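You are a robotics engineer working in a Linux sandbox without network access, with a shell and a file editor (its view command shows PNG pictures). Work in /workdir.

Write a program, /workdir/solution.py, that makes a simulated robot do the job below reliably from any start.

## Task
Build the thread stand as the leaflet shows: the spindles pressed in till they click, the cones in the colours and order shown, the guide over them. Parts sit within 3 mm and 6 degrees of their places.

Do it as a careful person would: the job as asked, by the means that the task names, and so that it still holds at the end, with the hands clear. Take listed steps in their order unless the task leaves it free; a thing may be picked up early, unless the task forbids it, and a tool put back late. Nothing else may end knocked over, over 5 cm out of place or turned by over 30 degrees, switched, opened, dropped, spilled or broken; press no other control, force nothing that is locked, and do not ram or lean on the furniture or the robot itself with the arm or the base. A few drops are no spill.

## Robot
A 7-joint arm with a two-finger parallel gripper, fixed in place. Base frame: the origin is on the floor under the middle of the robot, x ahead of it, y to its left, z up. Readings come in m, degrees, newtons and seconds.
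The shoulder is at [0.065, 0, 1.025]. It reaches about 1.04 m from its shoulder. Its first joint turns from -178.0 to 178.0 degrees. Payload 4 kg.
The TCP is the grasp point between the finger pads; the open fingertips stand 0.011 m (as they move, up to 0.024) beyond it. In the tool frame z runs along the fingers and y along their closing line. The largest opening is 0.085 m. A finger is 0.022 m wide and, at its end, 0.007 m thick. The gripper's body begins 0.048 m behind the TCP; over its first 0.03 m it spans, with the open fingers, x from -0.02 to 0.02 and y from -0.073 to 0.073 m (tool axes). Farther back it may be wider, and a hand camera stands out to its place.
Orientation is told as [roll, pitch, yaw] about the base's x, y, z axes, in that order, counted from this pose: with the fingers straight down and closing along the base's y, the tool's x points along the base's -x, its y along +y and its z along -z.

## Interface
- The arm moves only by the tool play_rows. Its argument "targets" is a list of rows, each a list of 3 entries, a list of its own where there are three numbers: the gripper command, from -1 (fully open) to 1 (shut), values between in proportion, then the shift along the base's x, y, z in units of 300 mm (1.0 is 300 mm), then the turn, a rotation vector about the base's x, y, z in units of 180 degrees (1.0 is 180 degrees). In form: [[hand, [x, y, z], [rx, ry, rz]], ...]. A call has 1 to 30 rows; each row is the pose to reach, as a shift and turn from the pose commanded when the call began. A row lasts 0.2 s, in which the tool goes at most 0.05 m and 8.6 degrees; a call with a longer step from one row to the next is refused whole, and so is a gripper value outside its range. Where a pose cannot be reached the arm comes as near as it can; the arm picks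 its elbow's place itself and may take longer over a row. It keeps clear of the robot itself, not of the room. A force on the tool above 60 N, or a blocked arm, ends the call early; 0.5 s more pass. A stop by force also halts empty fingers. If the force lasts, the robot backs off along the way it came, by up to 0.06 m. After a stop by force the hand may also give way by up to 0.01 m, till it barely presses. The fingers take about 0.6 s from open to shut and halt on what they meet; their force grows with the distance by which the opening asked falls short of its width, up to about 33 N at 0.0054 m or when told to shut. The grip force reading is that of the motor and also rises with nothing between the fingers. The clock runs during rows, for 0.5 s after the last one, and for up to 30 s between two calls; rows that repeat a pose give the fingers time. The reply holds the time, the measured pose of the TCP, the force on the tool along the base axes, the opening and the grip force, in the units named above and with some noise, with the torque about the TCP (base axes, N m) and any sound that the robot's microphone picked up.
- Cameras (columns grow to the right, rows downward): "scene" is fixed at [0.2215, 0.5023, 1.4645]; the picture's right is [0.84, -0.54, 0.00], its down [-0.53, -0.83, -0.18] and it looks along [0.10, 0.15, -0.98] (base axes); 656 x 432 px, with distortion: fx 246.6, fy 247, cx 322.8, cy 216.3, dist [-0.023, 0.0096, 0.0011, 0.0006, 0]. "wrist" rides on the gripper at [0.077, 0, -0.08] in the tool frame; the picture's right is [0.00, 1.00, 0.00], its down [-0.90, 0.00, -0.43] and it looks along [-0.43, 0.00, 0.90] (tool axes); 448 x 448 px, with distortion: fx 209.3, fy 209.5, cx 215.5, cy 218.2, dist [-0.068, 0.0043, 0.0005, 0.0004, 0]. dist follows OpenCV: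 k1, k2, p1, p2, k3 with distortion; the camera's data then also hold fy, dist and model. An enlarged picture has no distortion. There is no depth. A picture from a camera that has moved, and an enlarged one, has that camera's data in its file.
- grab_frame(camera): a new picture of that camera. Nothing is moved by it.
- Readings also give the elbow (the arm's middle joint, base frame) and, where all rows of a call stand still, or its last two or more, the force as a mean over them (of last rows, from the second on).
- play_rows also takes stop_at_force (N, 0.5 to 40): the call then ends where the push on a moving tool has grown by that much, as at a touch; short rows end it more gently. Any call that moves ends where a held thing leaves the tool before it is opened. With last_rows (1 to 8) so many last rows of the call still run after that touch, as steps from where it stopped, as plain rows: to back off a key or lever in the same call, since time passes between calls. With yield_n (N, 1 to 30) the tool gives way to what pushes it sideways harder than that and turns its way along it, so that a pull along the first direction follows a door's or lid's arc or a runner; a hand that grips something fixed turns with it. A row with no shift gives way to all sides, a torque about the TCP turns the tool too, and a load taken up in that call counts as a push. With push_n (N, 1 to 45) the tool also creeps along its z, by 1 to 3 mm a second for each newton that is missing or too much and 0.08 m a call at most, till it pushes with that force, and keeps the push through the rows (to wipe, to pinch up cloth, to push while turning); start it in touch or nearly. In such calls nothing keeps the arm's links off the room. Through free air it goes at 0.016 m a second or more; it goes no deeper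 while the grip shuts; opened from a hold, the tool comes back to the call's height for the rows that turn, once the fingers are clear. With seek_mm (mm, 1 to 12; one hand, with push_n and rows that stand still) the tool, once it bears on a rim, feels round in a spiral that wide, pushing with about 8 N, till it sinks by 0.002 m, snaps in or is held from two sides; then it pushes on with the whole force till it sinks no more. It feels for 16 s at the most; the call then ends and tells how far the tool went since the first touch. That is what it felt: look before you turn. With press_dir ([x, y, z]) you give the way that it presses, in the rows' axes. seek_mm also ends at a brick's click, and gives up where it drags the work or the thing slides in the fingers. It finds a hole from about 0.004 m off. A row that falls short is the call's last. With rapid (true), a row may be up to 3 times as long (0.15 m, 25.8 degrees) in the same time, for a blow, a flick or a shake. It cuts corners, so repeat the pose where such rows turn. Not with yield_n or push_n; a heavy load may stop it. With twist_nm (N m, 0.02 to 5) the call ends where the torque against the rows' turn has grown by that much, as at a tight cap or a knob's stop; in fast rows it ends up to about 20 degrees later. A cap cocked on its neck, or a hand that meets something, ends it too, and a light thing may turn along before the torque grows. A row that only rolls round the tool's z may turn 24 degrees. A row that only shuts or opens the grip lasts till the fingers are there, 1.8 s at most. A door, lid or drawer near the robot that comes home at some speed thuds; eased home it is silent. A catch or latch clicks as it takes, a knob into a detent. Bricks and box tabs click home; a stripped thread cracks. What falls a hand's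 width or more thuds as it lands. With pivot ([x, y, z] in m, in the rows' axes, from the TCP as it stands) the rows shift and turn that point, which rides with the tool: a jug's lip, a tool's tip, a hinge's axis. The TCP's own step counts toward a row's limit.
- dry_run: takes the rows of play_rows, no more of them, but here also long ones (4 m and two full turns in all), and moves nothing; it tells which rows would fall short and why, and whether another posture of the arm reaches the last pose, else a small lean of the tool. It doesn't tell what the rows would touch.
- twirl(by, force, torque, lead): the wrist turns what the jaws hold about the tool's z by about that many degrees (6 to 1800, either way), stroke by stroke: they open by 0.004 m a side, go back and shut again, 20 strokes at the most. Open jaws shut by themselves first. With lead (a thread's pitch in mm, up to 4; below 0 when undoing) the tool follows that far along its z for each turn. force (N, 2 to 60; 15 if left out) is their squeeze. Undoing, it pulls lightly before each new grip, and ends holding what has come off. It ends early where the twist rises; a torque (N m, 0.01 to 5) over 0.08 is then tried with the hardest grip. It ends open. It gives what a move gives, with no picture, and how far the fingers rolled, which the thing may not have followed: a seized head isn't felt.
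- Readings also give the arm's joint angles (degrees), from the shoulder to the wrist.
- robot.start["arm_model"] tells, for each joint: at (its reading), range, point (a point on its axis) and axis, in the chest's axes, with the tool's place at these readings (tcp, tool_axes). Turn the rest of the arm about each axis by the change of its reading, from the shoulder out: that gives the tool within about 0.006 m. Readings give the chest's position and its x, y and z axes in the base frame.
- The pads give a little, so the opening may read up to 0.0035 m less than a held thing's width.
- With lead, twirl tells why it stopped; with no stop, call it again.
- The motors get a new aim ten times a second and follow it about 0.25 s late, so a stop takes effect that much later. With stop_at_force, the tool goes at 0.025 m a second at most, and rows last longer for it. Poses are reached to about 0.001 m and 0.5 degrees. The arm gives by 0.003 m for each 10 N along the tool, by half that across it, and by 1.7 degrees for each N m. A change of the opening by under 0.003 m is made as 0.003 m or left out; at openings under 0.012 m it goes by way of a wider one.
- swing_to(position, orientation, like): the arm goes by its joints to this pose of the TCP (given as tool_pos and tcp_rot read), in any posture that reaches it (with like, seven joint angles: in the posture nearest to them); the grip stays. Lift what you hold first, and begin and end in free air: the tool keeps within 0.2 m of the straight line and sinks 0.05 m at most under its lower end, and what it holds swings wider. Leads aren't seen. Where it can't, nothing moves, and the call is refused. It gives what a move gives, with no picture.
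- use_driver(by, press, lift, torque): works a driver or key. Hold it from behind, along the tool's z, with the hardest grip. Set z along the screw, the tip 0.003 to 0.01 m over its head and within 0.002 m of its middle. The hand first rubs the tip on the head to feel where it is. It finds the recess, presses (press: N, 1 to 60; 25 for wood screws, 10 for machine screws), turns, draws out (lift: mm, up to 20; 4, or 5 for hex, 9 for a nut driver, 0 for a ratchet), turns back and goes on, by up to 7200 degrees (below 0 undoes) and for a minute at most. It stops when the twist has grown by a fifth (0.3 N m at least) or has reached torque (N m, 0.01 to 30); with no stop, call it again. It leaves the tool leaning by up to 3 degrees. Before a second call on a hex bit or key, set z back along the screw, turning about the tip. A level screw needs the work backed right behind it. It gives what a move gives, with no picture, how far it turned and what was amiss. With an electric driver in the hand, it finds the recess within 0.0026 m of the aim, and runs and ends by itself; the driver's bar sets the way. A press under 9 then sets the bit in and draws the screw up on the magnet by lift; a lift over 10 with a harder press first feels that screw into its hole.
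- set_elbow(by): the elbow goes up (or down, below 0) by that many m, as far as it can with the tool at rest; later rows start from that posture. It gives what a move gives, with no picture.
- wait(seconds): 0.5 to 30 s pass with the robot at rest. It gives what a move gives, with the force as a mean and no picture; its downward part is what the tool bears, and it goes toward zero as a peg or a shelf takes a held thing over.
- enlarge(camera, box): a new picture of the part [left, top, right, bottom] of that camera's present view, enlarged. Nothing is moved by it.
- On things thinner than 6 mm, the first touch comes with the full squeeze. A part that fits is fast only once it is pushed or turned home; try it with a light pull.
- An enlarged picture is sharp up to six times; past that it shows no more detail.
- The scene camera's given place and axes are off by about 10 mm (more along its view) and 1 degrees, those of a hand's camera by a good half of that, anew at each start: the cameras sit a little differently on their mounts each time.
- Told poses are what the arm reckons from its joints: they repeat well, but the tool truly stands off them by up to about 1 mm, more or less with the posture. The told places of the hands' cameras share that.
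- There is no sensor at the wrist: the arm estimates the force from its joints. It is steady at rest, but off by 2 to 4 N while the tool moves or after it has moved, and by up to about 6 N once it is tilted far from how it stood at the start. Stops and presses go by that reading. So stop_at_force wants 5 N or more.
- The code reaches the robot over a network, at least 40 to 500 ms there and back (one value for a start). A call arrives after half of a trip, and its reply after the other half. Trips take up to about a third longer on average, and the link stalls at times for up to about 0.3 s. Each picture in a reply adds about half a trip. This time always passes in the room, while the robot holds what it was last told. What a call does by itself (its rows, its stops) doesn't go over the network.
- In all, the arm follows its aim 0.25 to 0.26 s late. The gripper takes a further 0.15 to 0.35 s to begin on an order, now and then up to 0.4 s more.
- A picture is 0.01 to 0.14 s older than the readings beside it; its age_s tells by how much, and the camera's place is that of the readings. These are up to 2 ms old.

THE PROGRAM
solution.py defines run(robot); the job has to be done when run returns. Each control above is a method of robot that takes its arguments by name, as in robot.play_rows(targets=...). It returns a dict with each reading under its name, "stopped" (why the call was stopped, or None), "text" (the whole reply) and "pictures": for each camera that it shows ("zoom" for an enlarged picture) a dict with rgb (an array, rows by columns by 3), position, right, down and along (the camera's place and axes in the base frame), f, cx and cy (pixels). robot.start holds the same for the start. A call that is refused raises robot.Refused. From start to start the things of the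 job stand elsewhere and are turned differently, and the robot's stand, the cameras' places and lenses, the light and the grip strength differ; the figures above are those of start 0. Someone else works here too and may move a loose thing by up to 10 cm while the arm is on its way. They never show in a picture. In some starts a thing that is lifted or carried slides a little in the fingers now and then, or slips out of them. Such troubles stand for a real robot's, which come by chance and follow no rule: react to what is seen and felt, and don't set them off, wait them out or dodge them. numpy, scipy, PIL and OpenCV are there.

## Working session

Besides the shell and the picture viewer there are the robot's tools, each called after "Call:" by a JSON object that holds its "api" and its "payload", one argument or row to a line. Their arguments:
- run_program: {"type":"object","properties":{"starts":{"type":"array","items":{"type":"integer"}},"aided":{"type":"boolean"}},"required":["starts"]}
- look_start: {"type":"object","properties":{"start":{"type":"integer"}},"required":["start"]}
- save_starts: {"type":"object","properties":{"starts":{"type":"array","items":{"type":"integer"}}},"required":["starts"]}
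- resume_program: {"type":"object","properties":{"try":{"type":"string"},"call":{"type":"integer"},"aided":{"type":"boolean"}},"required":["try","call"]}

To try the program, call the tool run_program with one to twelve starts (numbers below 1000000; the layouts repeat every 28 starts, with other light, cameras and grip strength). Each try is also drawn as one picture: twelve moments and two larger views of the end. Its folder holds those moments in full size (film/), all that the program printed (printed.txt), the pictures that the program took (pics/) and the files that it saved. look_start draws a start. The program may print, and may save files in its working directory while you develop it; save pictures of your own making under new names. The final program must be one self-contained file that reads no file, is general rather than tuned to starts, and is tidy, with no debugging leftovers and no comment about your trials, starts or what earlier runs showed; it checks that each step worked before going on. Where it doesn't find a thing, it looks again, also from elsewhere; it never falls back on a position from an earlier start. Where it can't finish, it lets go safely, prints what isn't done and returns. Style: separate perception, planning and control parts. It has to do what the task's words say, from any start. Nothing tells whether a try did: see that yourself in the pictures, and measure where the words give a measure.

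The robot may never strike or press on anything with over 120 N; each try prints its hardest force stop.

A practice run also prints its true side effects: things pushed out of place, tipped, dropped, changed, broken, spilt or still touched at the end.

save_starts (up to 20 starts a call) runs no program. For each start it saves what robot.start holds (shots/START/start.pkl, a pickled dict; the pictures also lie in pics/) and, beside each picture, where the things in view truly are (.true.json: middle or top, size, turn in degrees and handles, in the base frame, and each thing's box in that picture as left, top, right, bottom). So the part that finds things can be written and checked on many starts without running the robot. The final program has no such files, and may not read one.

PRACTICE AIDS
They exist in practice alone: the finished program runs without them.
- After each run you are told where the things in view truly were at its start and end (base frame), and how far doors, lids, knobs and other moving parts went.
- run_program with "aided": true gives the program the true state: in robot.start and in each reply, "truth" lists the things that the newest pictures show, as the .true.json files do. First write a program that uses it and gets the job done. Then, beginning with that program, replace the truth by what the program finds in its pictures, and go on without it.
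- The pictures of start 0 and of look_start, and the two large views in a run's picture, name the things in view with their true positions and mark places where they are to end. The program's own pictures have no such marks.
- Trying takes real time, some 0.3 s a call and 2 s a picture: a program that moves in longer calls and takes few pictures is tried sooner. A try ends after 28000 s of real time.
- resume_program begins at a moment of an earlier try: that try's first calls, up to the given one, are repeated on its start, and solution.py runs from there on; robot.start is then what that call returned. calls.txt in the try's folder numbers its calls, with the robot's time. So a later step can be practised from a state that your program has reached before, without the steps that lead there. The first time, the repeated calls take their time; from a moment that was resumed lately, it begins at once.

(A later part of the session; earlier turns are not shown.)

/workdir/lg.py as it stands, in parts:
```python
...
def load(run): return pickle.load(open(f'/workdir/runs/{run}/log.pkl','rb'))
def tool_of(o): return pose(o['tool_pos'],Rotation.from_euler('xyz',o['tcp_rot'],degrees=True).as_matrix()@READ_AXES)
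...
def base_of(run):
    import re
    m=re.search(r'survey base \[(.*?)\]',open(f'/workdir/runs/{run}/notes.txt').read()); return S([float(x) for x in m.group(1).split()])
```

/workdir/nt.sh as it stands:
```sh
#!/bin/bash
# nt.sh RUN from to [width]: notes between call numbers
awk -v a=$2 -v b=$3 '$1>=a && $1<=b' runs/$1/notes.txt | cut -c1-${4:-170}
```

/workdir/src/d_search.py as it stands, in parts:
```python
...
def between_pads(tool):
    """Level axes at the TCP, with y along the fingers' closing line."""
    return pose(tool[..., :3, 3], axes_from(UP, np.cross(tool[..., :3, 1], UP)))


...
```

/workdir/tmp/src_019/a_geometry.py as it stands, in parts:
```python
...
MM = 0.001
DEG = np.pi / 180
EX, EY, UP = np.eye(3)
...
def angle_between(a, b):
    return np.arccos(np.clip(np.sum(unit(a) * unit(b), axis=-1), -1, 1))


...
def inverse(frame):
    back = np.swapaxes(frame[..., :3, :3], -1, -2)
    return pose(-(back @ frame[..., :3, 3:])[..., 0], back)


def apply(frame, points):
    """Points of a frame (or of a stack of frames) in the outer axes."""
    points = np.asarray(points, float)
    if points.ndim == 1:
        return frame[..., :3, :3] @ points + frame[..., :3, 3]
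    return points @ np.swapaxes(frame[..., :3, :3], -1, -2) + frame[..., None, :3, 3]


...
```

```bash
cd /workdir && grep -n -E "SETBACK|search|plan |heard thud|stopped" runs/020_start8/notes.txt | cut -c1-260 | head -50; ./nt.sh 020_start8 235 310 200 | grep -v SETBACK
```

```text
6:  14 plan steel spindle c0.1 o20 take[316.5 24.5 110.3 -62.4 -150.7 -9.9] leave[-108.3 -17.7 114.9 -62.4 -150.7 -9.9] 
18:  32 lower off [-0.0 0.8 1.7 0.0 -0.1 -0.1] F [-0.2  1.1  2.7] CLICK stopped in row 8: th
21:  35 plan steel spindle c0.1 o20 take[274.2 25.0 109.8 -62.3 -150.7 -9.9] leave[-34.3 -17.7 114.9 -62.4 -150.7 -9.9] 
33:  53 lower off [-0.2 0.8 1.6 0.2 -0.2 0.2] F [0.9 1.1 1.3] CLICK stopped in row 8: th
36:  56 plan steel spindle c0.1 o20 take[231.1 25.1 109.1 -62.3 -150.7 -9.9] leave[39.7 -17.7 114.9 -62.4 -150.7 -9.9] 
47:  74 lower off [0.4 0.7 2.9 -0.0 0.1 0.2] F [-0.8  0.8  3. ]  stopped in row 7: th
51:  78 plan steel spindle c0.0 o20 take[186.6 23.3 109.5 -100.4 -130.9 -15.9] leave[112.0 -18.7 114.9 -100.4 -130.9 -15.9] 
62:  96 lower off [0.4 1.2 1.6 0.0 -0.1 0.0] F [-0.1  1.1  3.9]  stopped in row 8: th
66: 100 plan black cone holder c0.7 o20 take[272.8 84.5 27.9 -76.4 -135.8 -9.3] leave[115.4 -19.5 49.5 -56.5 -136.3 -17.3] 
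76: 118 lower off [0.3 0.4 0.2 0.1 -0.0 0.2] F [0.4 0.4 6.3]  stopped in row 12: t
81: 121 plan black cone holder c1.1 o20 take[279.8 -69.6 32.2 -154.9 -50.3 -47.2] leave[-37.1 -21.4 49.5 -107.9 -107.8 -32.9] 
91: 140 lower off [0.0 -0.3 -0.5 -0.1 -0.2 -0.0] F [0.6 0.6 5.1]  stopped in row 12: t
97: 145 plan black cone holder c1.2 o20 take[179.4 -163.4 28.8 -155.9 -48.3 -47.5] leave[-114.3 -20.5 49.5 -136.6 -78.8 -41.6] 
107: 164 lower off [0.1 0.6 0.4 -0.1 -0.2 0.1] F [-0.1 -0.5  5. ]  stopped in row 12: t
112: 167 plan black cone holder c1.4 o20 take[358.8 -170.2 22.9 -54.8 -120.8 -8.1] leave[36.9 -21.4 49.5 -107.9 -107.8 -32.9] 
122: 185 lower off [-0.6 0.5 0.1 0.3 -0.1 0.1] F [-1.  -1.1  5.6]  stopped in row 12: t
127: 188 plan white cone c0.0 o20 take[-285.0 -178.7 90.8 -56.8 -150.6 -10.0] leave[-109.1 -17.5 111.7 -61.7 -148.8 -10.9] 
137: 206 lower off [-0.4 -0.2 0.1 0.0 -0.1 0.1] F [-0.4  0.6  4.7]  stopped in row 12: t
143: 209 plan yellow cone c0.0 o20 take[-195.0 -150.5 86.2 -80.9 -140.3 -14.2] leave[38.7 -17.8 112.1 -81.0 -140.3 -14.3] 
147: 218   heard thud F [-0.6, -0.1, 3.1]
148: 218   stopped stopped in row 7: the held thing left the tool; the commanded pose is now the measured one
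149: 219 deliver SETBACK the part slipped out of the fingers
153: 225 search whim[-119.1 -93.0 13.2 69.4 69.6 69.3] teag[0.5 -142.2 4.0 0.0 0.1 0.2] redc[-209.7 24.8 -1.0 0.1 0.1 51.4] grec[-293.1 -20.3 0.1 0.1 0.1 48.9] bluc[-209.3 -68.0 -1.8 0.1 0.1 41.7] yelc[-225.0 -133.1 28.5 66.1 -86.7 -75.9] missing []
154: 225 plan blue cone c0.1 o20 take[-206.8 -70.7 88.1 -66.0 -147.1 -11.6] leave[113.5 -17.9 111.9 -61.7 -148.8 -10.9] 
164: 243 lower off [-0.8 -0.3 1.0 -0.0 0.0 -0.0] F [-1.7 -1.3  5.7]  stopped in row 12: t
170: 246 plan red cone c0.3 o20 take[-207.4 21.4 89.8 -70.3 -139.1 -16.2] leave[-34.1 -18.2 111.9 -59.4 -143.5 -13.7] 
180: 264 lower off [-0.0 0.5 -0.5 -0.1 -0.2 0.3] F [-0.3 -2.5  4.8]  stopped in row 12: t
186: 267 plan yellow cone c7.1 o20 take[-298.8 -112.5 28.3 -21.4 -158.3 -3.9] leave[267.4 -136.0 29.2 -177.0 -0.0 -32.7] PARK
193: 279 deliver SETBACK there is no place to leave the part
194: 280 deliver SETBACK there is no place to leave the part
195: 281 deliver SETBACK there is no place to leave the part
196: 282 deliver SETBACK there is no place to leave the part
197: 283 deliver SETBACK there is no place to leave the part
198: 284 deliver SETBACK there is no place to leave the part
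199: 285 deliver SETBACK there is no place to leave the part
200: 286 deliver SETBACK there is no place to leave the part
201: 287 deliver SETBACK there is no place to leave the part
202: 288 deliver SETBACK there is no place to leave the part
203: 289 deliver SETBACK there is no place to leave the part
204: 290 deliver SETBACK there is no place to leave the part
205: 291 deliver SETBACK there is no place to leave the part
206: 292 deliver SETBACK there is no place to leave the part
207: 293 deliver SETBACK there is no place to leave the part
208: 294 deliver SETBACK there is no place to leave the part
209: 295 deliver SETBACK there is no place to leave the part
210: 296 deliver SETBACK there is no place to leave the part
211: 297 deliver SETBACK there is no place to leave the part
212: 298 deliver SETBACK there is no place to leave the part
213: 299 deliver SETBACK there is no place to leave the part
214: 300 deliver SETBACK there is no place to leave the part
 236   locate_in_hand cone 0.85 d[-0.0 -0.0 -0.1 -0.1 0.2 0.0]
 236 measure_load 0.3 w40.3
 236   track_base base 0.82 d[0.6 -0.2 -1.3 -0.0 -0.0 0.1]
 241   locate_in_hand cone 0.85 d[-0.0 -0.0 -0.1 0.0 0.2 0.0]
 241 measure_load 0.2 w40.3
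 241   locate_mouth spindle 0.81 d[-0.3 0.2 0.1 0.0 -0.0 0.0]
 243 lower off [-0.8 -0.3 1.0 -0.0 0.0 -0.0] F [-1.7 -1.3  5.7]  stopped in row 12: t
 243 insert off [-0.8 -0.3 1.0 -0.0 0.0 -0.0] F [-1.7 -1.3  5.7] 
 246   locate_seated cone 0.94 d[0.3 0.5 1.6 0.1 -0.2 0.0]
 246   locate_seated cone 0.92 d[0.1 -0.0 0.0 -0.0 0.0 -0.0]
 246   sits blue cone [0.1 -0.0 0.0 -0.0 0.0 -0.0] True
 246 deliver done
 246 plan red cone c0.3 o20 take[-207.4 21.4 89.8 -70.3 -139.1 -16.2] leave[-34.1 -18.2 111.9 -59.4 -143.5 -13.7] 
 249   relocate cone 0.91 d[0.7 1.4 2.6 -0.1 -0.1 -0.1]
 253   locate_gripped cone 0.78 d[-0.8 -0.4 -0.1 0.1 -0.3 3.0]
 254 take width 40.0
 257   locate_in_hand cone 0.80 d[0.1 -0.1 -0.7 -0.2 0.3 0.0]
 257 measure_load 1.0 w40.0
 257   track_base base 0.77 d[0.2 -0.1 0.8 -0.0 0.0 0.0]
 262   locate_in_hand cone 0.82 d[0.0 -0.1 -0.8 -0.1 0.3 0.0]
 262 measure_load 0.2 w40.0
 262   locate_mouth spindle 0.81 d[-0.3 -0.0 0.7 0.1 0.0 -0.0]
 264 lower off [-0.0 0.5 -0.5 -0.1 -0.2 0.3] F [-0.3 -2.5  4.8]  stopped in row 12: t
 264 insert off [-0.0 0.5 -0.5 -0.1 -0.2 0.3] F [-0.3 -2.5  4.8] 
 267   locate_seated cone 0.97 d[0.7 -0.1 1.3 0.1 -0.2 -0.0]
 267   locate_seated cone 0.97 d[0.5 -0.1 0.1 0.0 -0.1 -0.0]
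 267   sits red cone [0.5 -0.1 0.1 0.0 -0.1 -0.0] True
 267 deliver done
 267 plan yellow cone c7.1 o20 take[-298.8 -112.5 28.3 -21.4 -158.3 -3.9] leave[267.4 -136.0 29.2 -177.0 -0.0 -32.7] PARK
 270   relocate cone 0.66 d[-0.4 0.2 0.9 -1.0 -0.5 0.2]
 274   locate_gripped cone 0.79 d[-0.1 -0.6 -0.0 -0.2 2.8 0.1]
 275 take width 40.8
 279   locate_in_hand cone 0.56 d[0.1 -0.0 -0.4 0.0 -0.3 -0.2]
 279   locate_in_hand cone 0.74 d[7.4 -0.2 6.8 0.0 -5.5 -0.1]
 279 measure_load 17.1 w40.8
 307 repose [ 52.  28. -44.  65.  19.  94. -14.]
```

View /workdir/runs/020_start8/film.png

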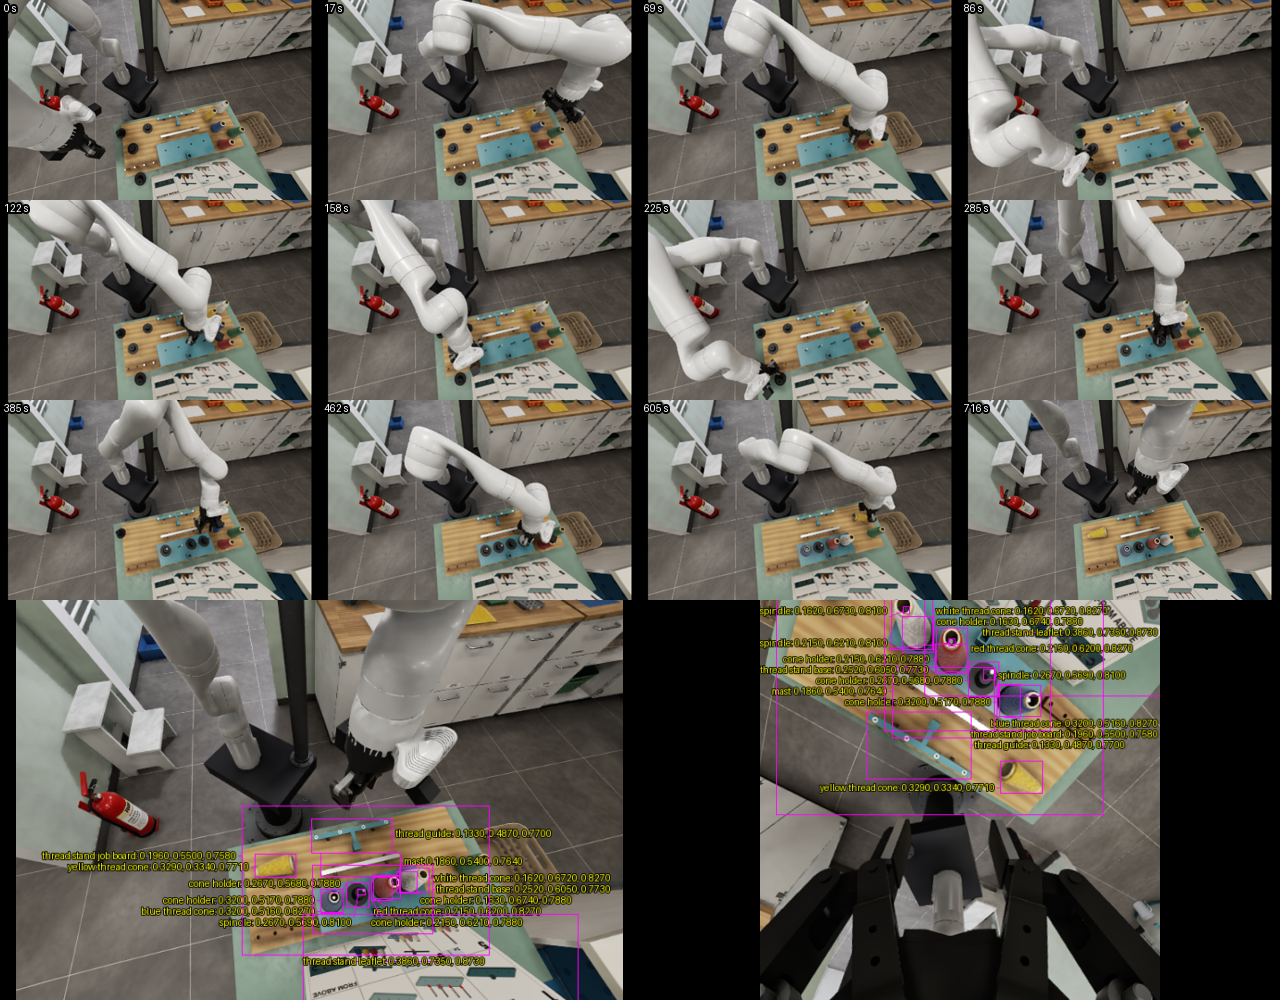

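```bash
cd /workdir && cat dv.py | head -70; cat tmp/y2.py; ./py lg.py 020_start8 268 281
```

```text
import sys,pickle,cv2,time,json,numpy as np
from d_search import *
from mont import mont
np.set_printoptions(suppress=True,linewidth=170,precision=2)
def mkview(p,cam,tool,hand):
    v=View(p,cam); v.tool=tool; v.covers=[(hand,tool)]; return v
def S(x): return nudge(np.r_[np.array(x[:3])*MM,np.array(x[3:6])*DEG])
def fmt(T): 
    s=step_of(T); return np.round(np.r_[s[:3]/MM,s[3:]/DEG],2)
def overlay(v,items,scale=1.5,covers=(),hand=False):
    im=cv2.resize((255*(v.rgb[...,::-1]/255.)**0.7).astype(np.uint8),None,fx=scale,fy=scale,interpolation=cv2.INTER_CUBIC)
    px=lambda u:tuple(int(x) for x in np.round(((u+.5)*scale-.5)*16))
    for sh,T in items:
        o=Outline(v,sh,T,[c for c in covers if c[1] is not T])
        if len(o.local):
            for u,s in zip(o.pixels,o.support()): cv2.circle(im,px(u),18,(0,255,0) if s>0.4 else (0,0,255),-1,cv2.LINE_AA,4)
    if hand:
        for sh,T in v.covers:
            for p in sh.pieces:
                if isinstance(p,Box):
                    for a,b in p.lines(None):
                        P=apply(T,a+(b-a)*np.linspace(0,1,8)[:,None])
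                        if apply(inverse(v.pose),P)[:,2].min()>0.005: cv2.polylines(im,[np.array([px(u) for u in v.project(P)],np.int32)],False,(255,255,0),1,cv2.LINE_AA,4)
    return im
def oldviews(run,idx,cam):
    L=pickle.load(open(f'runs/{run}/log.pkl','rb'))
    return [mkview(L[i]['pic'],cam,pose(L[i]['p'],L[i]['R']),hand_shape(round(L[i]['width']*1e3))) for i in idx]
KINDS={'spindle':SPINDLES,'cone holder':HOLDERS,'mast':MASTS,'thread guide':GUIDES}
def kind_of(t):
    return CONES if 'thread cone' in t['name'] else KINDS.get(t['name'])
def true_pose(t,lean=None):
    """upright or lying (approximate)"""
    k=kind_of(t); R=turn(UP*t['yaw']*DEG)
    if t['tilt']>=45: R=R@turn(EX*-t['tilt']*DEG)
    return pose(np.array(t['centre'])-R@k.shape.middle,R)
STARTS=list(range(29))+[34,37,55,56,62]
def truths(s):
    th={}
    for c in ('scene','wrist'):
        for t in json.load(open(f'shots/{s}/pics/000_{c}.true.json'))['things']: th[(t['name'],tuple(t['centre']))]=t
    return list(th.values())
def true_base(th):
    for t in th:
        R=turn(UP*t['yaw']*DEG)
        if 'stand base' in t['name']: return pose([*t['centre'][:2],.75],R)
    for t in th:
        R=turn(UP*t['yaw']*DEG)
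        if 'board' in t['name']: return pose([*t['centre'][:2],.75],R)@pose([0,.078,0])
    sp=[t for t in th if t['name']=='spindle']; R=turn(UP*sp[0]['yaw']*DEG)
    return pose([*np.mean([t['centre'] for t in sp],0)[:2],.75],R)@pose([-.2495,-.027,0])
def survey(path):
    """start, camera, raw views, zoom views, truths"""
    st,L=pickle.load(open(path,'rb')); cam=Camera()
    A=np.diag([-1.,1,-1]); tool=pose(st['tool_pos'],Rotation.from_euler('xyz',st['tcp_rot'],degrees=True).as_matrix()@A)
    first=mkview(st['pictures']['wrist'],cam,tool,hand_shape(85)); raws=[];zooms=[]; th={}; w=85
    for t in st.get('truth',[]): th[(t['name'],tuple(np.round(t['centre'],2)))]=t
    for n,kw,o,_ in L:
        if 'width' in o: w=round(o['width']*1e3)
        if n in('grab_frame','enlarge') and kw['camera']=='wrist':
            v=View(*o['pictures'].values(),cam); v.tool=v.told@inverse(first.told)@first.tool; v.covers=[(hand_shape(w),v.tool)]
            (raws if n=='grab_frame' else zooms).append(v)
            for t in o.get('truth',[]): th[(t['name'],tuple(np.round(t['centre'],2)))]=t
    return st,cam,first,raws,zooms,list(th.values())
import glob
SURVEYS=[f for f in sorted(glob.glob('/workdir/runs/01[23]_*/log.pkl')) if not f.endswith(('t5/log.pkl','t7/log.pkl'))]
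def true_parts(th,views,base):
    """Parts from the truth, polished on the pictures"""
    parts=[]
    for t in th:
        k=kind_of(t)
from lg import *
run=sys.argv[1]; st,L=load(run); base=base_of(run)
for i in range(int(sys.argv[2]),int(sys.argv[3])):
    n,k,o,t=L[i-1]
    if 'tool_pos' in o: T=tool_of(o)
    if n=='grab_frame' and o.get('truth'):
        tr=o['truth']; tr=tr['things'] if isinstance(tr,dict) else tr
        sp=[t for t in tr if t['name']=='spindle']; s=min(sp,key=lambda t:np.linalg.norm(np.array(t['centre'])-T[:3,3]))
        print(i,'tool',(apply(inverse(base),T[:3,3])/MM).round(1),'lean %.0f'%(angle_between(T[:3,2],-UP)/DEG),'in pads',(apply(inverse(between_pads(T)),s['centre'])/MM).round(1),s['tilt'],s['yaw'])
268 play_ t605.1 r3474 15 [-240.1  130.4  -83.5]  p [-27.3 715.9 844.8] e [-0.6  0.   0. ] [ 0.   0.2 -0.3] F [-1. -1.  4.] w61.1  
269 grab_frame r3478
270 enlarge r3480
271 play_ t610.7 r3489 5 [-12.5  21.3 -65.2] {'stop_at_force': 7} p [-39.6 737.1 779.5] e [-0.4 -0.1 -0.1] [ 0.1  0.3 -0.4] F [1. 2. 3.] w61.1  
272 play_ t612.7 r3496 2 [0. 0. 0.]  p [-39.7 737.  780.4] e [-0.5 -0.2  0.8] [-0.2 -0.  -0.3] F [1. 0. 5.] w40.8  
273 grab_frame r3498
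274 enlarge r3500
275 play_ t616.5 r3510 4 [ 0.  0. 45.] {'stop_at_force': 14} p [-39.7 737.3 825.3] e [-0.5  0.1  0.7] [-0.1  0.  -0.3] F [ 2. -2.  1.] w40.8  
276 play_ t623.3 r3530 30 [ 329.6 -359.2   94.1]  p [289.9 377.7 918.5] e [-0.5 -0.3 -0.2] [ 0.  -0.2 -0.3] F [-2.  2. -2.] w40.8  
277 play_ t626.7 r3540 13 [ 53.7 -58.5 -80.1]  p [343.5 319.2 838.2] e [-0.6 -0.3 -0.4] [-0.1  0.  -0.1] F [ 0. -0. -1.] w40.8  
278 grab_frame r3542
279 enlarge r3544
280 wait t630.8 r3555 0  {'seconds': 1} p [343.6 319.2 838.5] e [-0.5 -0.3 -0.1] [-0.1  0.  -0.1] F [ 0. -0. -1.] w40.8  
281 wait t633.3 r3563 0  {'seconds': 1} p [343.6 319.2 838.5] e [-0.5 -0.3 -0.1] [-0.1  0.  -0.1] F [ 0. -0. -1.] w40.8  
```

```bash
cd /workdir && for s in 2 5 7 9 18 22; do echo == $s; grep -n -E "SETBACK|search|PARK|heard thud|  stopped|TEST|repose" runs/020_start$s/notes.txt | cut -c1-220; done
```

```text
== 2
1:   3 repose [ 39.  28. -42.  68.  18.  90. -15.]
10:  22 TEST drop spindle
11:  24   heard thud F [1.0, -2.5, 0.6]
12:  25 deliver SETBACK the part slipped out of the fingers
17:  36 search whim[-120.0 -92.4 14.0 69.4 69.5 69.3] teag[-0.1 -142.1 6.4 0.0 0.0 -0.0] blac[337.5 -85.3 1.4 0.0 0.0 94.2] blac[299.8 -168.3 0.1 0.0 0.0 -45.0] blac[211.8 -168.5 -0.1 0.0 0.0 44.4] blac[212.0 -68.4 -0.1 
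28:  54 lower off [0.2 0.5 1.5 -0.1 -0.0 0.3] F [ 0.2 -0.9  0.8]  stopped in row 8: th
43:  76 lower off [-0.2 0.2 2.7 -0.1 -0.1 -0.1] F [ 1.5 -2.   0.9]  stopped in row 8: th
57:  98 lower off [0.1 -0.1 2.9 0.1 -0.0 -0.0] F [ 0.7 -0.6  1.5]  stopped in row 7: th
71: 120 lower off [-0.6 0.4 0.6 -0.1 -0.1 0.3] F [ 1.  -2.4  0.9]  stopped in row 8: th
85: 142 lower off [0.6 0.6 -0.3 0.0 -0.1 0.2] F [ 0.2 -2.3  0.6]  stopped in row 12: t
101: 163 lower off [0.1 0.5 -1.4 0.2 -0.2 -0.1] F [ 1.3 -1.6  0.4]  stopped in row 12: t
116: 184 lower off [0.3 1.0 -1.0 -0.1 0.1 -0.0] F [ 1.4 -1.5  1.2]  stopped in row 12: t
131: 205 lower off [0.3 0.8 0.6 0.0 -0.0 0.0] F [ 1.6 -1.7  0.8]  stopped in row 12: t
140: 216 TEST drop cone
141: 218   heard thud F [0.5, -2.1, 0.2]
142: 219 deliver SETBACK the part slipped out of the fingers
145: 224 search whim[-119.5 -92.5 13.8 69.3 69.6 69.4] teag[0.5 -142.0 6.2 -0.0 -0.0 0.1] redc[-209.6 26.6 -1.5 -0.0 -0.0 54.6] grec[-295.1 -18.3 -2.2 -0.0 -0.0 50.8] bluc[-281.6 -196.8 -1.3 -0.0 -0.0 40.4] whic[-301.7 -
156: 242 lower off [-0.1 0.4 -0.5 -0.2 -0.1 -0.1] F [ 0.7 -1.5  0.7]  stopped in row 12: t
172: 263 lower off [0.0 0.7 -1.3 0.1 0.0 0.1] F [ 1.6 -1.3 -0.3]  stopped in row 12: t
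188: 284 lower off [-0.2 -0.1 -0.6 -0.1 0.1 -0.1] F [ 1.9 -2.5 -1.3]  stopped in row 12: t
194: 287 plan yellow cone c11.1 o7 take[-62.2 -141.2 29.6 -170.4 55.1 4.2] leave[-300.5 -119.7 43.9 -39.7 -96.2 -32.2] PARK
201: 302 lower off [0.2 0.3 -1.7 -0.1 -0.1 -0.1] F [ 0.8 -1.6  1.5]  stopped in row 8: th
206: 308 take SETBACK a part isn't where it was
217: 326 lower off [-0.1 0.5 0.6 -0.0 -0.2 0.1] F [ 1.  -2.6  0.7]  stopped in row 12: t
237: 335 repose [ 38.  28. -45.  66.  20.  94. -15.]
248: 355 lower off [-0.1 -0.1 -0.0 0.4 -0.1 0.1] F [ 0.8 -1.7  1.3]  stopped in row 8: th
253: 360 repose [ 38.  28. -45.  65.  20.  94. -16.]
258: 368 TEST drop guide
259: 370   heard thud F [0.5, -1.5, -0.9]
260: 371 deliver SETBACK the part slipped out of the fingers
262: 376 search grec[-294.6 -17.4 -2.4 0.0 0.0 50.8] teag[2.0 -130.5 27.3 19.7 -1.1 -5.1] missing []
273: 394 lower off [0.3 1.0 -0.2 -0.1 -0.0 0.1] F [ 1.4 -2.3 -1.3]  stopped in row 8: th
296: 403 repose [ 38.  28. -45.  66.  20.  94. -16.]
== 5
1:   3 repose [ 38.  29. -42.  66.  19.  91. -14.]
17:  32 lower off [-0.1 -0.5 2.1 0.1 -0.1 -0.1] F [ 1.6 -0.4 -1. ]  stopped in row 8: th
46:  75 lower off [0.2 0.6 3.0 0.1 -0.0 0.1] F [ 1.3 -0.2 -0.4]  stopped in row 8: th
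75: 118 lower off [0.3 0.6 -0.5 0.0 -0.1 0.1] F [ 0.6 -0.7  0.6]  stopped in row 12: t
90: 140 lower off [0.3 0.1 0.5 -0.0 -0.1 -0.1] F [ 0.9 -1.2 -1. ]  stopped in row 12: t
105: 161 lower off [0.1 0.0 0.4 -0.0 -0.1 -0.1] F [-0.1 -0.4  0.2]  stopped in row 12: t
110: 166 repose [ 38.  30. -44.  63.  20.  94. -15.]
121: 184 lower off [0.6 0.3 -0.5 0.1 0.1 -0.0] F [ 0.7 -1.1  0.6]  stopped in row 12: t
136: 205 lower off [0.0 -0.2 -1.4 0.1 0.1 -0.3] F [ 0.2 -1.3  2.2]  stopped in row 12: t
152: 226 lower off [0.1 0.9 0.4 -0.0 -0.2 0.0] F [ 0.1 -3.5 -0.4]  stopped in row 12: t
168: 247 lower off [-0.2 0.4 0.4 0.0 -0.0 0.0] F [ 0.5 -1.4 -1.3]  stopped in row 12: t
184: 268 lower off [0.5 0.2 1.0 0.2 -0.1 -0.1] F [ 0.  -1.   0.5]  stopped in row 12: t
204: 276 repose [ 40.  28. -38.  64.  17.  93. -13.]
215: 295 lower off [0.8 0.8 0.8 -0.1 0.3 0.0] F [ 0.9 -0.9  1. ]  stopped in row 8: th
224: 308   heard thud F [-0.8, 0.4, 0.1]
225: 308   stopped stopped in row 12: the held thing left the tool; the commanded pose is now the measured one
226: 308 deliver SETBACK the part slipped out of the fingers
228: 313 search grec[-294.2 -18.0 0.2 0.0 0.1 51.4] teag[2.3 -100.5 7.1 -0.0 0.1 -0.4] missing []
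229: 315 repose [ 38.  30. -45.  63.  21.  94. -16.]
233: 323   stopped stopped in row 4: the held thing left the tool; the commanded pose is now the measured one
234: 323 take SETBACK the part slipped out of the fingers
236: 328 search grec[-294.2 -18.0 0.2 0.0 0.1 51.4] teag[2.7 -100.3 7.1 -0.0 0.1 -0.4] missing []
247: 347 lower off [-0.6 0.8 -0.5 -0.1 0.1 0.1] F [-0.1 -0.7 -0.2]  stopped in row 8: th
252: 354 repose [ 36.  31. -49.  63.  23.  95. -17.]
271: 357 repose [ 35.  32. -51.  63.  24.  96. -18.]
== 7
1:   2 repose [ 43.  29. -45.  62.  20.  96. -14.]
30:  52 lower off [0.7 0.3 1.5 0.1 0.3 -0.1] F [-1.3  2.2  1.4]  stopped in row 8: th
73: 116 lower off [0.1 0.6 -0.6 0.1 0.1 0.0] F [-2.2  3.4  0.2]  stopped in row 12: t
78: 121 repose [ 43.  30. -45.  63.  21.  95. -15.]
89: 139 lower off [0.1 -0.3 0.0 -0.1 0.2 0.1] F [-3.2  0.5  1.5]  stopped in row 12: t
104: 160 lower off [-0.2 0.7 0.4 0.1 -0.0 -0.2] F [-4.5  1.9  1.2]  stopped in row 12: t
119: 181 lower off [0.7 0.5 0.2 0.2 -0.2 -0.0] F [-3.4  3.1  0.1]  stopped in row 12: t
134: 202 lower off [-0.0 0.2 0.0 -0.1 -0.0 0.1] F [-0.7  1.7  1. ]  stopped in row 12: t
150: 223 lower off [-0.7 0.7 -0.5 0.1 -0.1 0.1] F [-1.9  0.4 -0.1]  stopped in row 12: t
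166: 244 lower off [-0.5 0.4 -0.2 0.1 -0.0 -0.1] F [-1.7  0.3 -0.4]  stopped in row 12: t
182: 265 lower off [-0.7 -0.2 0.5 0.2 -0.1 0.2] F [-1.6  3.4 -0.2]  stopped in row 12: t
188: 271 repose [ 43.  29. -45.  64.  21.  94. -15.]
207: 283   heard thud F [-1.5, 0.4, -1.9]
208: 283   stopped stopped in row 14: the held thing left the tool; the commanded pose is now the measured one
209: 283 deliver SETBACK the part slipped out of the fingers
211: 288 search teag[0.7 -141.9 5.9 -0.0 -0.1 -0.1] grec[-294.0 -18.5 0.6 -0.0 -0.0 49.3] whim[-128.2 -73.3 13.0 70.8 66.4 66.7] missing []
228: 313 lower off [0.4 0.2 -0.7 0.2 0.1 0.1] F [ 0.7  4.8 -2.2]  stopped in row 8: th
243: 335 lower off [-0.0 0.7 -0.3 0.2 -0.4 0.1] F [-2.4  1.9 -1.9]  stopped in row 8: th
248: 340 repose [ 43.  29. -44.  63.  20.  94. -15.]
267: 346 repose [ 43.  29. -44.  64.  20.  94. -15.]
== 9
1:   3 repose [ 35.  29. -43.  63.  19.  95. -14.]
31:  53 lower off [-0.4 -0.0 1.2 0.2 -0.2 0.2] F [ 0.1  0.  -0.7]  stopped in row 8: th
46:  75 lower off [0.3 -0.0 2.5 0.2 0.2 0.2] F [ 0.8 -0.9 -1. ]  stopped in row 8: th
61:  97 lower off [0.3 -0.2 1.8 0.1 0.1 0.1] F [-0.5 -0.7  0.6]  stopped in row 8: th
69: 104 take SETBACK a part isn't where it was
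74: 108 search whim[-119.7 -91.8 13.7 69.2 69.2 69.3] teag[0.2 -141.8 6.1 -0.0 -0.0 -0.1] blac[300.5 -167.9 0.3 -0.0 -0.0 -43.7] blac[204.2 -181.9 -0.3 -0.0 -0.0 45.3] blac[313.1 86.4 -3.9 0.2 -16.6 -178.1] redc[-276.8 9
85: 126 lower off [-0.4 0.4 0.1 -0.0 0.0 -0.0] F [ 1.7 -1.3  0.1]  stopped in row 12: t
100: 147 lower off [0.2 -0.2 -0.4 -0.1 0.1 0.2] F [ 0.  -1.6 -0.1]  stopped in row 12: t
115: 168 lower off [-0.1 0.2 -0.2 -0.1 0.2 0.0] F [-1.1 -0.8  0.2]  stopped in row 12: t
130: 189 lower off [0.2 0.3 0.3 -0.0 -0.0 0.0] F [-0.6 -1.1  1.1]  stopped in row 12: t
145: 210 lower off [-0.4 0.8 0.5 -0.0 -0.0 0.2] F [ 1.1 -0.5  0.4]  stopped in row 12: t
161: 231 lower off [-0.1 0.5 0.3 -0.0 0.0 -0.0] F [-0.9 -1.1  1.9]  stopped in row 12: t
177: 252 lower off [0.6 0.4 1.6 -0.1 0.1 0.2] F [-0.4 -1.   0.9]  stopped in row 12: t
183: 255 plan red cone c9.9 o20 take[-281.9 153.9 20.0 -98.9 -109.2 -35.0] leave[247.3 -136.0 29.5 170.7 -0.0 57.1] PARK
196: 274 lower off [-0.3 0.2 -0.8 0.3 0.2 0.0] F [-0.3 -0.3  0.9]  stopped in row 8: th
199: 277 plan red cone c6.6 o20 take[-234.4 -118.8 29.5 66.7 165.0 11.1] leave[248.4 -147.4 78.5 -42.7 -73.9 -49.1] PARK
206: 291 lower off [-0.3 0.2 0.0 0.1 0.0 -0.1] F [-2.6  0.4  0.5]  stopped in row 8: th
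219: 312 lower off [-0.3 -0.2 0.8 0.1 -0.1 0.2] F [-0.7 -1.1  1.4]  stopped in row 12: t
225: 316 repose SETBACK the robot refused a move (it found no way there; nothing moved)
226: 316 inspect SETBACK the robot refused a move (it found no way there; nothing moved)
227: 318 repose [ 36.  29. -45.  64.  20.  94. -15.]
242: 324 repose [ 35.  29. -46.  64.  21.  94. -15.]
254: 343 lower off [-0.3 0.2 0.2 0.2 -0.2 0.3] F [-2.9 -1.2  0.5]  stopped in row 8: th
269: 364 lower off [0.5 0.4 0.1 -0.1 0.3 -0.2] F [-0.1 -2.6  0.4]  stopped in row 8: th
292: 373 repose [ 35.  29. -46.  64.  20.  94. -15.]
== 18
1:   3 repose [ 51.  28. -44.  62.  19.  97. -14.]
16:  32 lower off [0.1 -0.3 1.8 0.1 -0.1 -0.1] F [ 0.4 -0.8  1.6]  stopped in row 8: th
30:  54 lower off [0.1 0.4 1.6 -0.2 -0.0 0.0] F [ 0.4 -0.9  2.1]  stopped in row 8: th
44:  76 lower off [0.3 0.2 1.1 0.0 0.3 -0.0] F [ 0.3 -1.8  2. ]  stopped in row 8: th
72: 119 lower off [-0.0 0.2 -0.3 0.0 -0.1 -0.0] F [ 1.9 -2.2  3.1]  stopped in row 12: t
87: 140 lower off [0.3 0.0 0.9 0.2 -0.1 0.2] F [ 1.  -1.6  2.9]  stopped in row 12: t
102: 161 lower off [-0.3 0.5 0.4 0.0 0.0 0.0] F [ 0.8 -1.7  2.4]  stopped in row 12: t
117: 182 lower off [0.0 0.1 -0.0 0.3 -0.1 0.1] F [-0.4 -3.1  3.3]  stopped in row 12: t
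132: 203 lower off [0.2 0.8 -1.4 0.0 0.0 -0.2] F [ 0.5 -2.5  2.4]  stopped in row 12: t
148: 224 lower off [-0.4 0.4 -1.2 0.0 -0.0 -0.1] F [ 0.8 -1.9  2. ]  stopped in row 12: t
154: 229 repose [ 49.  29. -46.  65.  20.  94. -15.]
165: 247 lower off [-0.4 0.1 -0.1 -0.1 -0.1 -0.1] F [ 0.7 -2.3  2.6]  stopped in row 12: t
181: 268 lower off [-0.3 -0.1 1.3 -0.0 0.0 -0.1] F [ 0.8 -2.   2.5]  stopped in row 12: t
211: 295 lower off [-0.1 0.4 1.0 -0.1 0.2 0.3] F [-0.3 -1.8  2.8]  stopped in row 8: th
218: 304 take SETBACK the hand met something on its way to the part
219: 306 repose [ 48.  29. -46.  65.  21.  94. -15.]
222: 311 take SETBACK the hand met something on its way to the part
223: 311 plan teal guide c5.2 o20 take[-25.4 -127.5 30.2 -116.5 -115.7 -21.0] leave[-186.4 -102.6 31.8 -114.5 -114.2 -23.7] PARK
225: 316 take SETBACK the hand met something on its way to the part
226: 316 plan teal guide c5.6 o20 take[-25.4 -125.7 31.3 -120.9 121.7 12.0] leave[-186.4 -100.6 32.5 -120.0 120.3 14.2] PARK
233: 330 lower off [0.5 -0.1 -0.3 -0.4 0.5 -0.0] F [ 1.4 -2.   1.5]  stopped in row 8: th
246: 352 lower off [-0.7 -0.1 4.5 -0.2 0.1 0.2] F [ 0.3 -2.   0.8]  stopped in row 8: th
269: 362 repose [ 48.  29. -47.  65.  21.  94. -15.]
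== 22
1:   4 repose [-38.  29. -42.  62.  19.  95. -13.]
16:  33 lower off [0.7 -0.4 2.0 -0.0 0.1 -0.0] F [-0.6  0.6  2.1]  stopped in row 8: th
23:  45   stopped stopped in row 4: the held thing left the tool; the commanded pose is now the measured one
24:  45 take SETBACK the part slipped out of the fingers
28:  56 search whim[-119.4 -91.8 15.4 69.5 69.5 69.1] teag[-0.2 -141.7 6.5 0.0 0.0 -0.0] blac[185.7 -157.7 1.0 -0.0 0.0 -133.5] blac[353.5 -160.0 -2.6 10.5 10.4 89.3] blac[248.9 -43.0 0.6 0.0 0.0 -44.1] blac[358.3 -46.3 
39:  74 lower off [0.5 -0.1 1.5 0.1 0.1 -0.2] F [0.1 2.1 2.8]  stopped in row 8: th
53:  96 lower off [1.0 -0.1 1.8 0.0 0.0 -0.2] F [ 0.3 -1.3  2.2]  stopped in row 8: th
```

```bash
cd /workdir && cat > tmp/z1.py <<'EOF'
from lg import *
run=sys.argv[1]; st,L=load(run); base=base_of(run); name=sys.argv[4]
for i in range(1,int(sys.argv[3])):
    n,k,o,t=L[i-1]
    if 'tool_pos' in o: T=tool_of(o); w=o['width']
    if i>=int(sys.argv[2]) and n=='grab_frame' and o.get('truth'):
        tr=o['truth']; tr=tr['things'] if isinstance(tr,dict) else tr
        sp=[t for t in tr if name in t['name']]
        if not sp: print(i,'not seen'); continue
        s=min(sp,key=lambda t:np.linalg.norm(np.array(t['centre'])-T[:3,3]))
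        print(i,'tool',(apply(inverse(base),T[:3,3])/MM).round(1),'lean %.0f w%.1f'%(angle_between(T[:3,2],-UP)/DEG,w*1e3),'in base',(apply(inverse(base),s['centre'])/MM).round(1),'in pads',(apply(inverse(between_pads(T)),s['centre'])/MM).round(1),'tilt',s['tilt'],'yaw',s['yaw'])
EOF
./py tmp/z1.py 020_start8 209 285 yellow; ./py tmp/z1.py 020_start5 296 350 guide; ./py tmp/z1.py 020_start18 296 356 guide; ./nt.sh 020_start18 296 356 200;  ./py lg.py 020_start18 299 324 60
```

```text
211 tool [-184.4 -171.   151.9] lean 20 w61.6 in base [-198.6 -146.5   53.7] in pads [-28.3  -0.1 -98.2] tilt 0 yaw 159.0
215 tool [-197.  -149.4   89.6] lean 20 w40.3 in base [-198.6 -146.5   53.7] in pads [ -3.3   0.  -35.9] tilt 0 yaw 159.0
223 tool [-209.  -202.5  249.6] lean 12 w85.1 in base [-279.2 -118.1   19.7] in pads [ -75.3   79.9 -229.9] tilt 97 yaw -145.0
225 tool [-113.1 -246.1  219.8] lean 32 w85.1 in base [-279.2 -118.1   19.7] in pads [-187.9  -93.1 -200.1] tilt 97 yaw -145.0
227 tool [-191.9  -88.7  154.3] lean 20 w61.1 in base [-279.2 -118.1   19.7] in pads [ -36.1  -84.7 -134.6] tilt 97 yaw -145.0
231 tool [-208.   -71.5   90.7] lean 20 w40.3 in base [-279.2 -118.1   19.7] in pads [-12.3 -84.2 -71. ] tilt 97 yaw -145.0
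235 tool [113.6 -18.2 251.3] lean 20 w40.3 in base [-279.2 -118.1   19.7] in pads [-191.7 -357.  -231.6] tilt 97 yaw -145.0
241 tool [124.1 -57.8 219.2] lean 20 w40.3 in base [-279.2 -118.1   19.7] in pads [-227.9 -338.  -199.5] tilt 97 yaw -145.0
245 tool [129.8 -34.7 178.6] lean 20 w54.4 in base [-279.2 -118.1   19.7] in pads [-215.2 -357.6 -158.9] tilt 97 yaw -145.0
248 tool [-189.    -3.4  151.7] lean 26 w61.6 in base [-279.2 -118.1   19.7] in pads [  38.8 -140.6 -132. ] tilt 97 yaw -145.0
252 tool [-207.4   22.6   92.4] lean 26 w40.0 in base [-279.2 -118.1   19.7] in pads [  71.  -141.   -72.7] tilt 97 yaw -145.0
256 tool [-33.5 -18.5 250.2] lean 26 w40.0 in base [-279.2 -118.1   19.7] in pads [ -89.1 -249.6 -230.5] tilt 97 yaw -145.0
262 tool [-22.9 -59.  220.7] lean 26 w40.0 in base [-279.2 -118.1   19.7] in pads [-128.  -229.7 -201. ] tilt 97 yaw -145.0
266 tool [-13.4 -41.8 176.9] lean 26 w54.4 in base [-279.2 -118.1   19.7] in pads [-121.9 -248.2 -157.2] tilt 97 yaw -145.0
269 tool [-275.8 -119.1   93.5] lean 20 w61.1 in base [-279.2 -118.1   19.7] in pads [ -3.5   0.  -73.8] tilt 97 yaw -145.0
273 tool [-299.4 -112.9   29.1] lean 19 w40.8 in base [-279.2 -118.1   19.7] in pads [20.9  0.4 -9.4] tilt 97 yaw -145.0
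278 tool [ 266.9 -138.4   86.9] lean 18 w40.8 in base [ 245.5 -138.8   78.7] in pads [21.4  0.5 -8.2] tilt 97 yaw 50.0
297 tool [ 80.9  41.1 208.8] lean 65 w25.7 in base [  -0.5 -167.7   19.8] in pads [ -85.1 -207.3 -189. ] tilt 0 yaw -45.0
301 tool [  -0.4 -162.4  103. ] lean 14 w41.5 in base [  -0.5 -167.7   19.8] in pads [  5.2  -0.1 -83.2] tilt 0 yaw -45.0
305 tool [  -0.  -146.1   35. ] lean 14 w20.5 in base [  -0.5 -167.7   19.8] in pads [ 21.6  -0.4 -15.2] tilt 0 yaw -45.0
311 tool [ -29.3 -196.   252.4] lean 21 w84.9 in base [   1.6 -125.9   19.8] in pads [ -26.4   71.9 -232.6] tilt 0 yaw -45.0
313 tool [  19.4 -171.9  261.3] lean 15 w84.9 in base [   1.6 -125.9   19.8] in pads [ -40.3  -28.4 -241.5] tilt 0 yaw -45.0
317 tool [   2.  -144.5   94.1] lean 32 w41.5 in base [   1.6 -125.9   19.8] in pads [-18.5  -0.6 -74.3] tilt 0 yaw -45.0
321 tool [   2.6 -108.2   32.9] lean 32 w20.5 in base [   1.6 -125.9   19.8] in pads [ 17.8  -0.9 -13.1] tilt 0 yaw -46.0
326 tool [ -28.6 -215.6  252.4] lean 21 w85.3 in base [   2.3 -126.6   19.8] in pads [ -39.6   85.4 -232.6] tilt 0 yaw -46.0
328 tool [  20.1 -193.   261.2] lean 16 w85.3 in base [   2.3 -126.6   19.8] in pads [ -60.2  -33.1 -241.4] tilt 0 yaw -46.0
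331 tool [   2.6 -115.1  104.4] lean 10 w40.9 in base [   2.3 -126.6   19.8] in pads [-11.5   0.3 -84.6] tilt 0 yaw -46.0
335 tool [   1.9 -102.3   35.8] lean 10 w20.8 in base [   1.6 -125.9   19.8] in pads [-23.6   0.2 -16. ] tilt 0 yaw -45.0
339 tool [  5.3  36.1 334.1] lean 11 w20.8 in base [  4.9  12.  317.8] in pads [-24.1   0.3 -16.3] tilt 1 yaw -45.0
345 tool [  6.2  96.6 304.6] lean 11 w20.5 in base [  5.5  72.1 287.8] in pads [-24.5   0.4 -16.8] tilt 1 yaw -46.0
349 tool [ -0.6  23.6 336.8] lean 11 w34.1 in base [ -0.1   7.  250.8] in pads [-16.6  -0.4 -86. ] tilt 4 yaw -45.0
297 tool [ 80.2  36.8 209.4] lean 64 w25.3 in base [ -25.2 -146.5    6.2] in pads [-100.  -186.3 -203.2] tilt 21 yaw -45.0
301 tool [ -25.7 -183.8   75.8] lean 46 w41.1 in base [ -25.2 -146.5    6.2] in pads [-37.3   0.2 -69.6] tilt 21 yaw -45.0
308 tool [ -25.2 -182.    76.7] lean 45 w41.1 in base [ -25.2 -146.5    6.2] in pads [-35.5  -0.1 -70.5] tilt 21 yaw -45.0
313 tool [ -25.2 -152.6   95. ] lean 21 w41.1 in base [ -25.2 -146.5    6.2] in pads [ -6.1  -0.  -88.8] tilt 21 yaw -45.0
319 tool [ -25.2 -139.2   99. ] lean 11 w41.1 in base [ -25.2 -146.5    6.2] in pads [ -7.3  -0.1 -92.8] tilt 21 yaw -45.0
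323 tool [ -24.2 -126.4   31. ] lean 12 w20.5 in base [ -24.5 -145.8    6.2] in pads [-19.4   0.2 -24.8] tilt 21 yaw -45.0
327 tool [-186.6 -100.8   87.8] lean 13 w20.5 in base [-186.4 -119.6   63.2] in pads [-18.9  -0.3 -24.6] tilt 22 yaw -45.0
332 tool [-186.3 -117.5   99.5] lean 14 w34.3 in base [-187.1 -118.9    6.2] in pads [ -1.5   0.8 -93.3] tilt 21 yaw -45.0
336 tool [-186.2 -162.8   69.2] lean 53 w41.6 in base [-187.1 -118.9    6.2] in pads [-43.9  -1.2 -63. ] tilt 21 yaw -45.0
340 tool [-186.7 -106.3   25.7] lean 51 w20.5 in base [-186.4 -119.6    6.2] in pads [ 13.4   0.4 -19.5] tilt 21 yaw -45.0
344 tool [  2.2  32.7 331.9] lean 32 w20.5 in base [  2.4  14.  318.2] in pads [ 18.7   0.3 -13.7] tilt 2 yaw -45.0
350 tool [-12.7   4.  300.3] lean 31 w20.5 in base [-12.4 -15.  287.2] in pads [ 18.9   0.4 -13.1] tilt 2 yaw -45.0
355 tool [ -2.2  -5.9 328.5] lean 33 w34.3 in base [ -1.1   7.6 250.2] in pads [-13.5   0.9 -78.3] tilt 4 yaw -45.0
 298   locate_seated mast 0.83 d[-1.5 -0.1 1.0 -0.0 0.9 -0.3]
 298   sits white mast [-1.5 -0.1 1.0 -0.0 0.9 -0.3] True
 298 deliver done
 298 plan teal guide c2.8 o20 take[-25.1 -132.4 28.5 -100.3 -99.4 -43.1] leave[2.2 32.9 268.0 -113.2 -112.5 -26.1] 
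 302   relocate guide 0.87 d[-0.7 0.2 -0.3 -0.9 0.8 0.0]
 304 take SETBACK the hand met something on its way to the part
 306 repose [ 48.  29. -46.  65.  21.  94. -15.]
 306 plan teal guide c6.8 o20 take[-25.7 -132.3 27.9 -101.0 -100.3 -42.2] leave[2.2 32.9 268.0 -113.2 -112.5 -26.1] 
 309   relocate guide 0.88 d[0.4 -0.0 -0.2 -0.5 0.7 0.0]
 311 take SETBACK the hand met something on its way to the part
 311 plan teal guide c5.2 o20 take[-25.4 -127.5 30.2 -116.5 -115.7 -21.0] leave[-186.4 -102.6 31.8 -114.5 -114.2 -23.7] PARK
 314   relocate guide 0.86 d[-0.0 0.0 0.2 0.5 -0.6 -0.0]
 316 take SETBACK the hand met something on its way to the part
 316 plan teal guide c5.6 o20 take[-25.4 -125.7 31.3 -120.9 121.7 12.0] leave[-186.4 -100.6 32.5 -120.0 120.3 14.2] PARK
 320   relocate guide 0.89 d[0.3 -0.5 0.5 0.4 -0.2 0.1]
 324   locate_gripped guide 0.88 d[0.4 -0.1 0.1 -0.1 0.2 0.1]
 325 take width 20.5
 328   locate_in_hand guide 0.86 d[0.0 -0.0 -0.0 0.0 -0.0 -0.0]
 328 measure_load 0.1 w20.5
 328   track_base base 0.98 d[0.0 0.3 0.5 0.0 0.0 -0.1]
 330 lower off [0.5 -0.1 -0.3 -0.4 0.5 -0.0] F [ 1.4 -2.   1.5]  stopped in row 8: th
 333   relocate guide 0.90 d[0.2 0.8 0.3 0.1 -0.1 -0.0]
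 333 deliver done
 333 plan teal guide c2.8 o20 take[-186.4 -106.8 27.9 -95.8 -95.4 -47.5] leave[2.2 31.8 267.4 -109.5 -108.8 -31.3] 
 337   relocate guide 0.88 d[-0.6 -0.1 -1.4 -1.7 1.6 -0.1]
 341   locate_gripped guide 0.80 d[0.4 -0.1 0.3 -0.1 0.7 0.1]
 342 take width 20.5
 345   locate_in_hand guide 0.82 d[-0.0 0.0 0.3 0.0 0.3 -0.0]
 345 measure_load 0.5 w20.5
 345   track_base base 0.86 d[-1.1 -0.3 -0.2 0.0 0.0 -0.1]
 350   locate_in_hand guide 0.84 d[0.1 -0.0 0.0 -0.5 -1.5 0.0]
 350 measure_load 2.6 w20.5
 350   locate_mouth mast 0.75 d[2.0 -0.2 -1.0 -0.1 -1.0 -0.4]
 352 lower off [-0.7 -0.1 4.5 -0.2 0.1 0.2] F [ 0.3 -2.   0.8]  stopped in row 8: th
 353 insert off [-0.8 -0.3 3.5 0.0 0.3 0.1] F [-1.  -2.9 -0.7] 
 356   locate_seated guide 0.83 d[0.1 -5.6 -0.4 1.5 -0.4 0.8]
 356   sits teal guide [0.1 -5.6 -0.4 1.5 -0.4 0.8] True
 356 deliver done
299 play_ t649.0 r3486 30 [-219.5  -90.2  124. ]  p [ 150.2  519.7 1084.2] e [ 0.4  0.6 -0.2] [-0.4 -0.2 -0.3] F [ 1. -3.  1.] w41.1  
300 play_ t652.5 r3494 13 [ -10.4    8.8 -257.8]  p [139.3 528.  826.6] e [-0.2  0.1 -0. ] [-0.3 -0.1 -0.3] F [ 1. -3.  2.] w41.1  
301 grab_frame r3495
302 enlarge r3497
303 play_ t656.6 r3505 5 [ 35.8  36.2 -48.8] {'stop_at_force': 7} p [160.1 549.  799.2] e [-15.2 -15.1  21.4] [-0.4 -0.2 -0.4] F [ 0. -4.  2.] w41.1  stopped in row 4: the force on the tool changed by as much a
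304 play_ t658.6 r3511 5 [-20.  -19.8  27.8]  p [139.9 529.  826.9] e [-0.2 -0.2 -0.1] [0.  0.  0.1] F [ 2. -2.  0.] w41.1  
305 play_ t663.7 r3524 8 [  0.    0.  169.8]  p [140.2 528.8 997.1] e [ 0.1 -0.4  0.4] [ 0.  0. -0.] F [ 1. -3.  0.] w41.1  
306 swing t669.3 r3536 0   p [ 196.1  457.  1110.1] e [ 56.  -72.2 113.4] [-39.5  23.5  27.6] F [ 0. -0. -2.] w41.1  
307 play_ t675.1 r3549 25 [ -55.4   71.7 -282.9]  p [140.9 528.9 827.5] e [0.2 0.2 0.3] [0.  0.1 0.2] F [ 1. -3.  2.] w41.1  
308 grab_frame r3552
309 enlarge r3553
310 play_ t679.8 r3562 5 [ 35.9  35.2 -49.7] {'stop_at_force': 7} p [161.4 550.1 799.5] e [-15.2 -13.8  22.1] [ 0.3 -0.2  0.1] F [ 1. -3.  2.] w41.1  stopped in row 4: the force on the tool changed by as much a
311 play_ t681.6 r3567 5 [-19.8 -19.7  28.4]  p [141.4 529.5 827.4] e [-0.2 -0.9 -0.5] [-0.1  0.1  0. ] F [ 2. -2.  2.] w41.1  
312 play_ t689.9 r3587 7 [20.5 20.3 18.4]  p [161.7 549.7 845.8] e [-0.4 -1.1 -0.5] [0.1 0.1 0. ] F [ 2. -2.  1.] w41.1  
313 grab_frame r3589
314 enlarge r3591
315 play_ t694.5 r3600 5 [ 17.2  17.2 -65.1] {'stop_at_force': 7} p [173.3 561.5 800.5] e [-6.  -6.5 19.3] [-0.3  0.2 -0.1] F [ 0. -3.  2.] w41.1  stopped in row 5: the force on the tool changed by as much a
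316 play_ t696.3 r3603 5 [-12.6 -12.4  45.2]  p [161.2 548.9 845.8] e [ 0.5 -0.2  0.1] [ 0.1 -0.   0. ] F [ 1. -0.  1.] w41.1  
317 play_ t714.6 r3651 30 [9.  9.1 3.7]  p [170.6 558.3 849.8] e [0.9 0.1 0.3] [-0.2  0.1  0. ] F [ 1. -2.  1.] w41.1  
318 play_ t717.4 r3658 7 [0.7 0.7 0.3]  p [171.1 559.2 849.8] e [0.7 0.3 0. ] [-0.3  0.  -0. ] F [ 1. -1.  2.] w41.1  
319 grab_frame r3660
320 enlarge r3662
321 play_ t722.8 r3674 5 [  9.9   8.9 -68. ] {'stop_at_force': 7} p [181.  567.8 781.9] e [0.7 0.  0.1] [-0. -0. -0.] F [ 2. -1.  3.] w41.1  
322 play_ t724.5 r3680 2 [0. 0. 0.]  p [180.9 567.5 781.8] e [ 0.6 -0.3  0. ] [-0. -0. -0.] F [ 1. -2.  1.] w20.5  
323 grab_frame r3682
324 enlarge r3684
```

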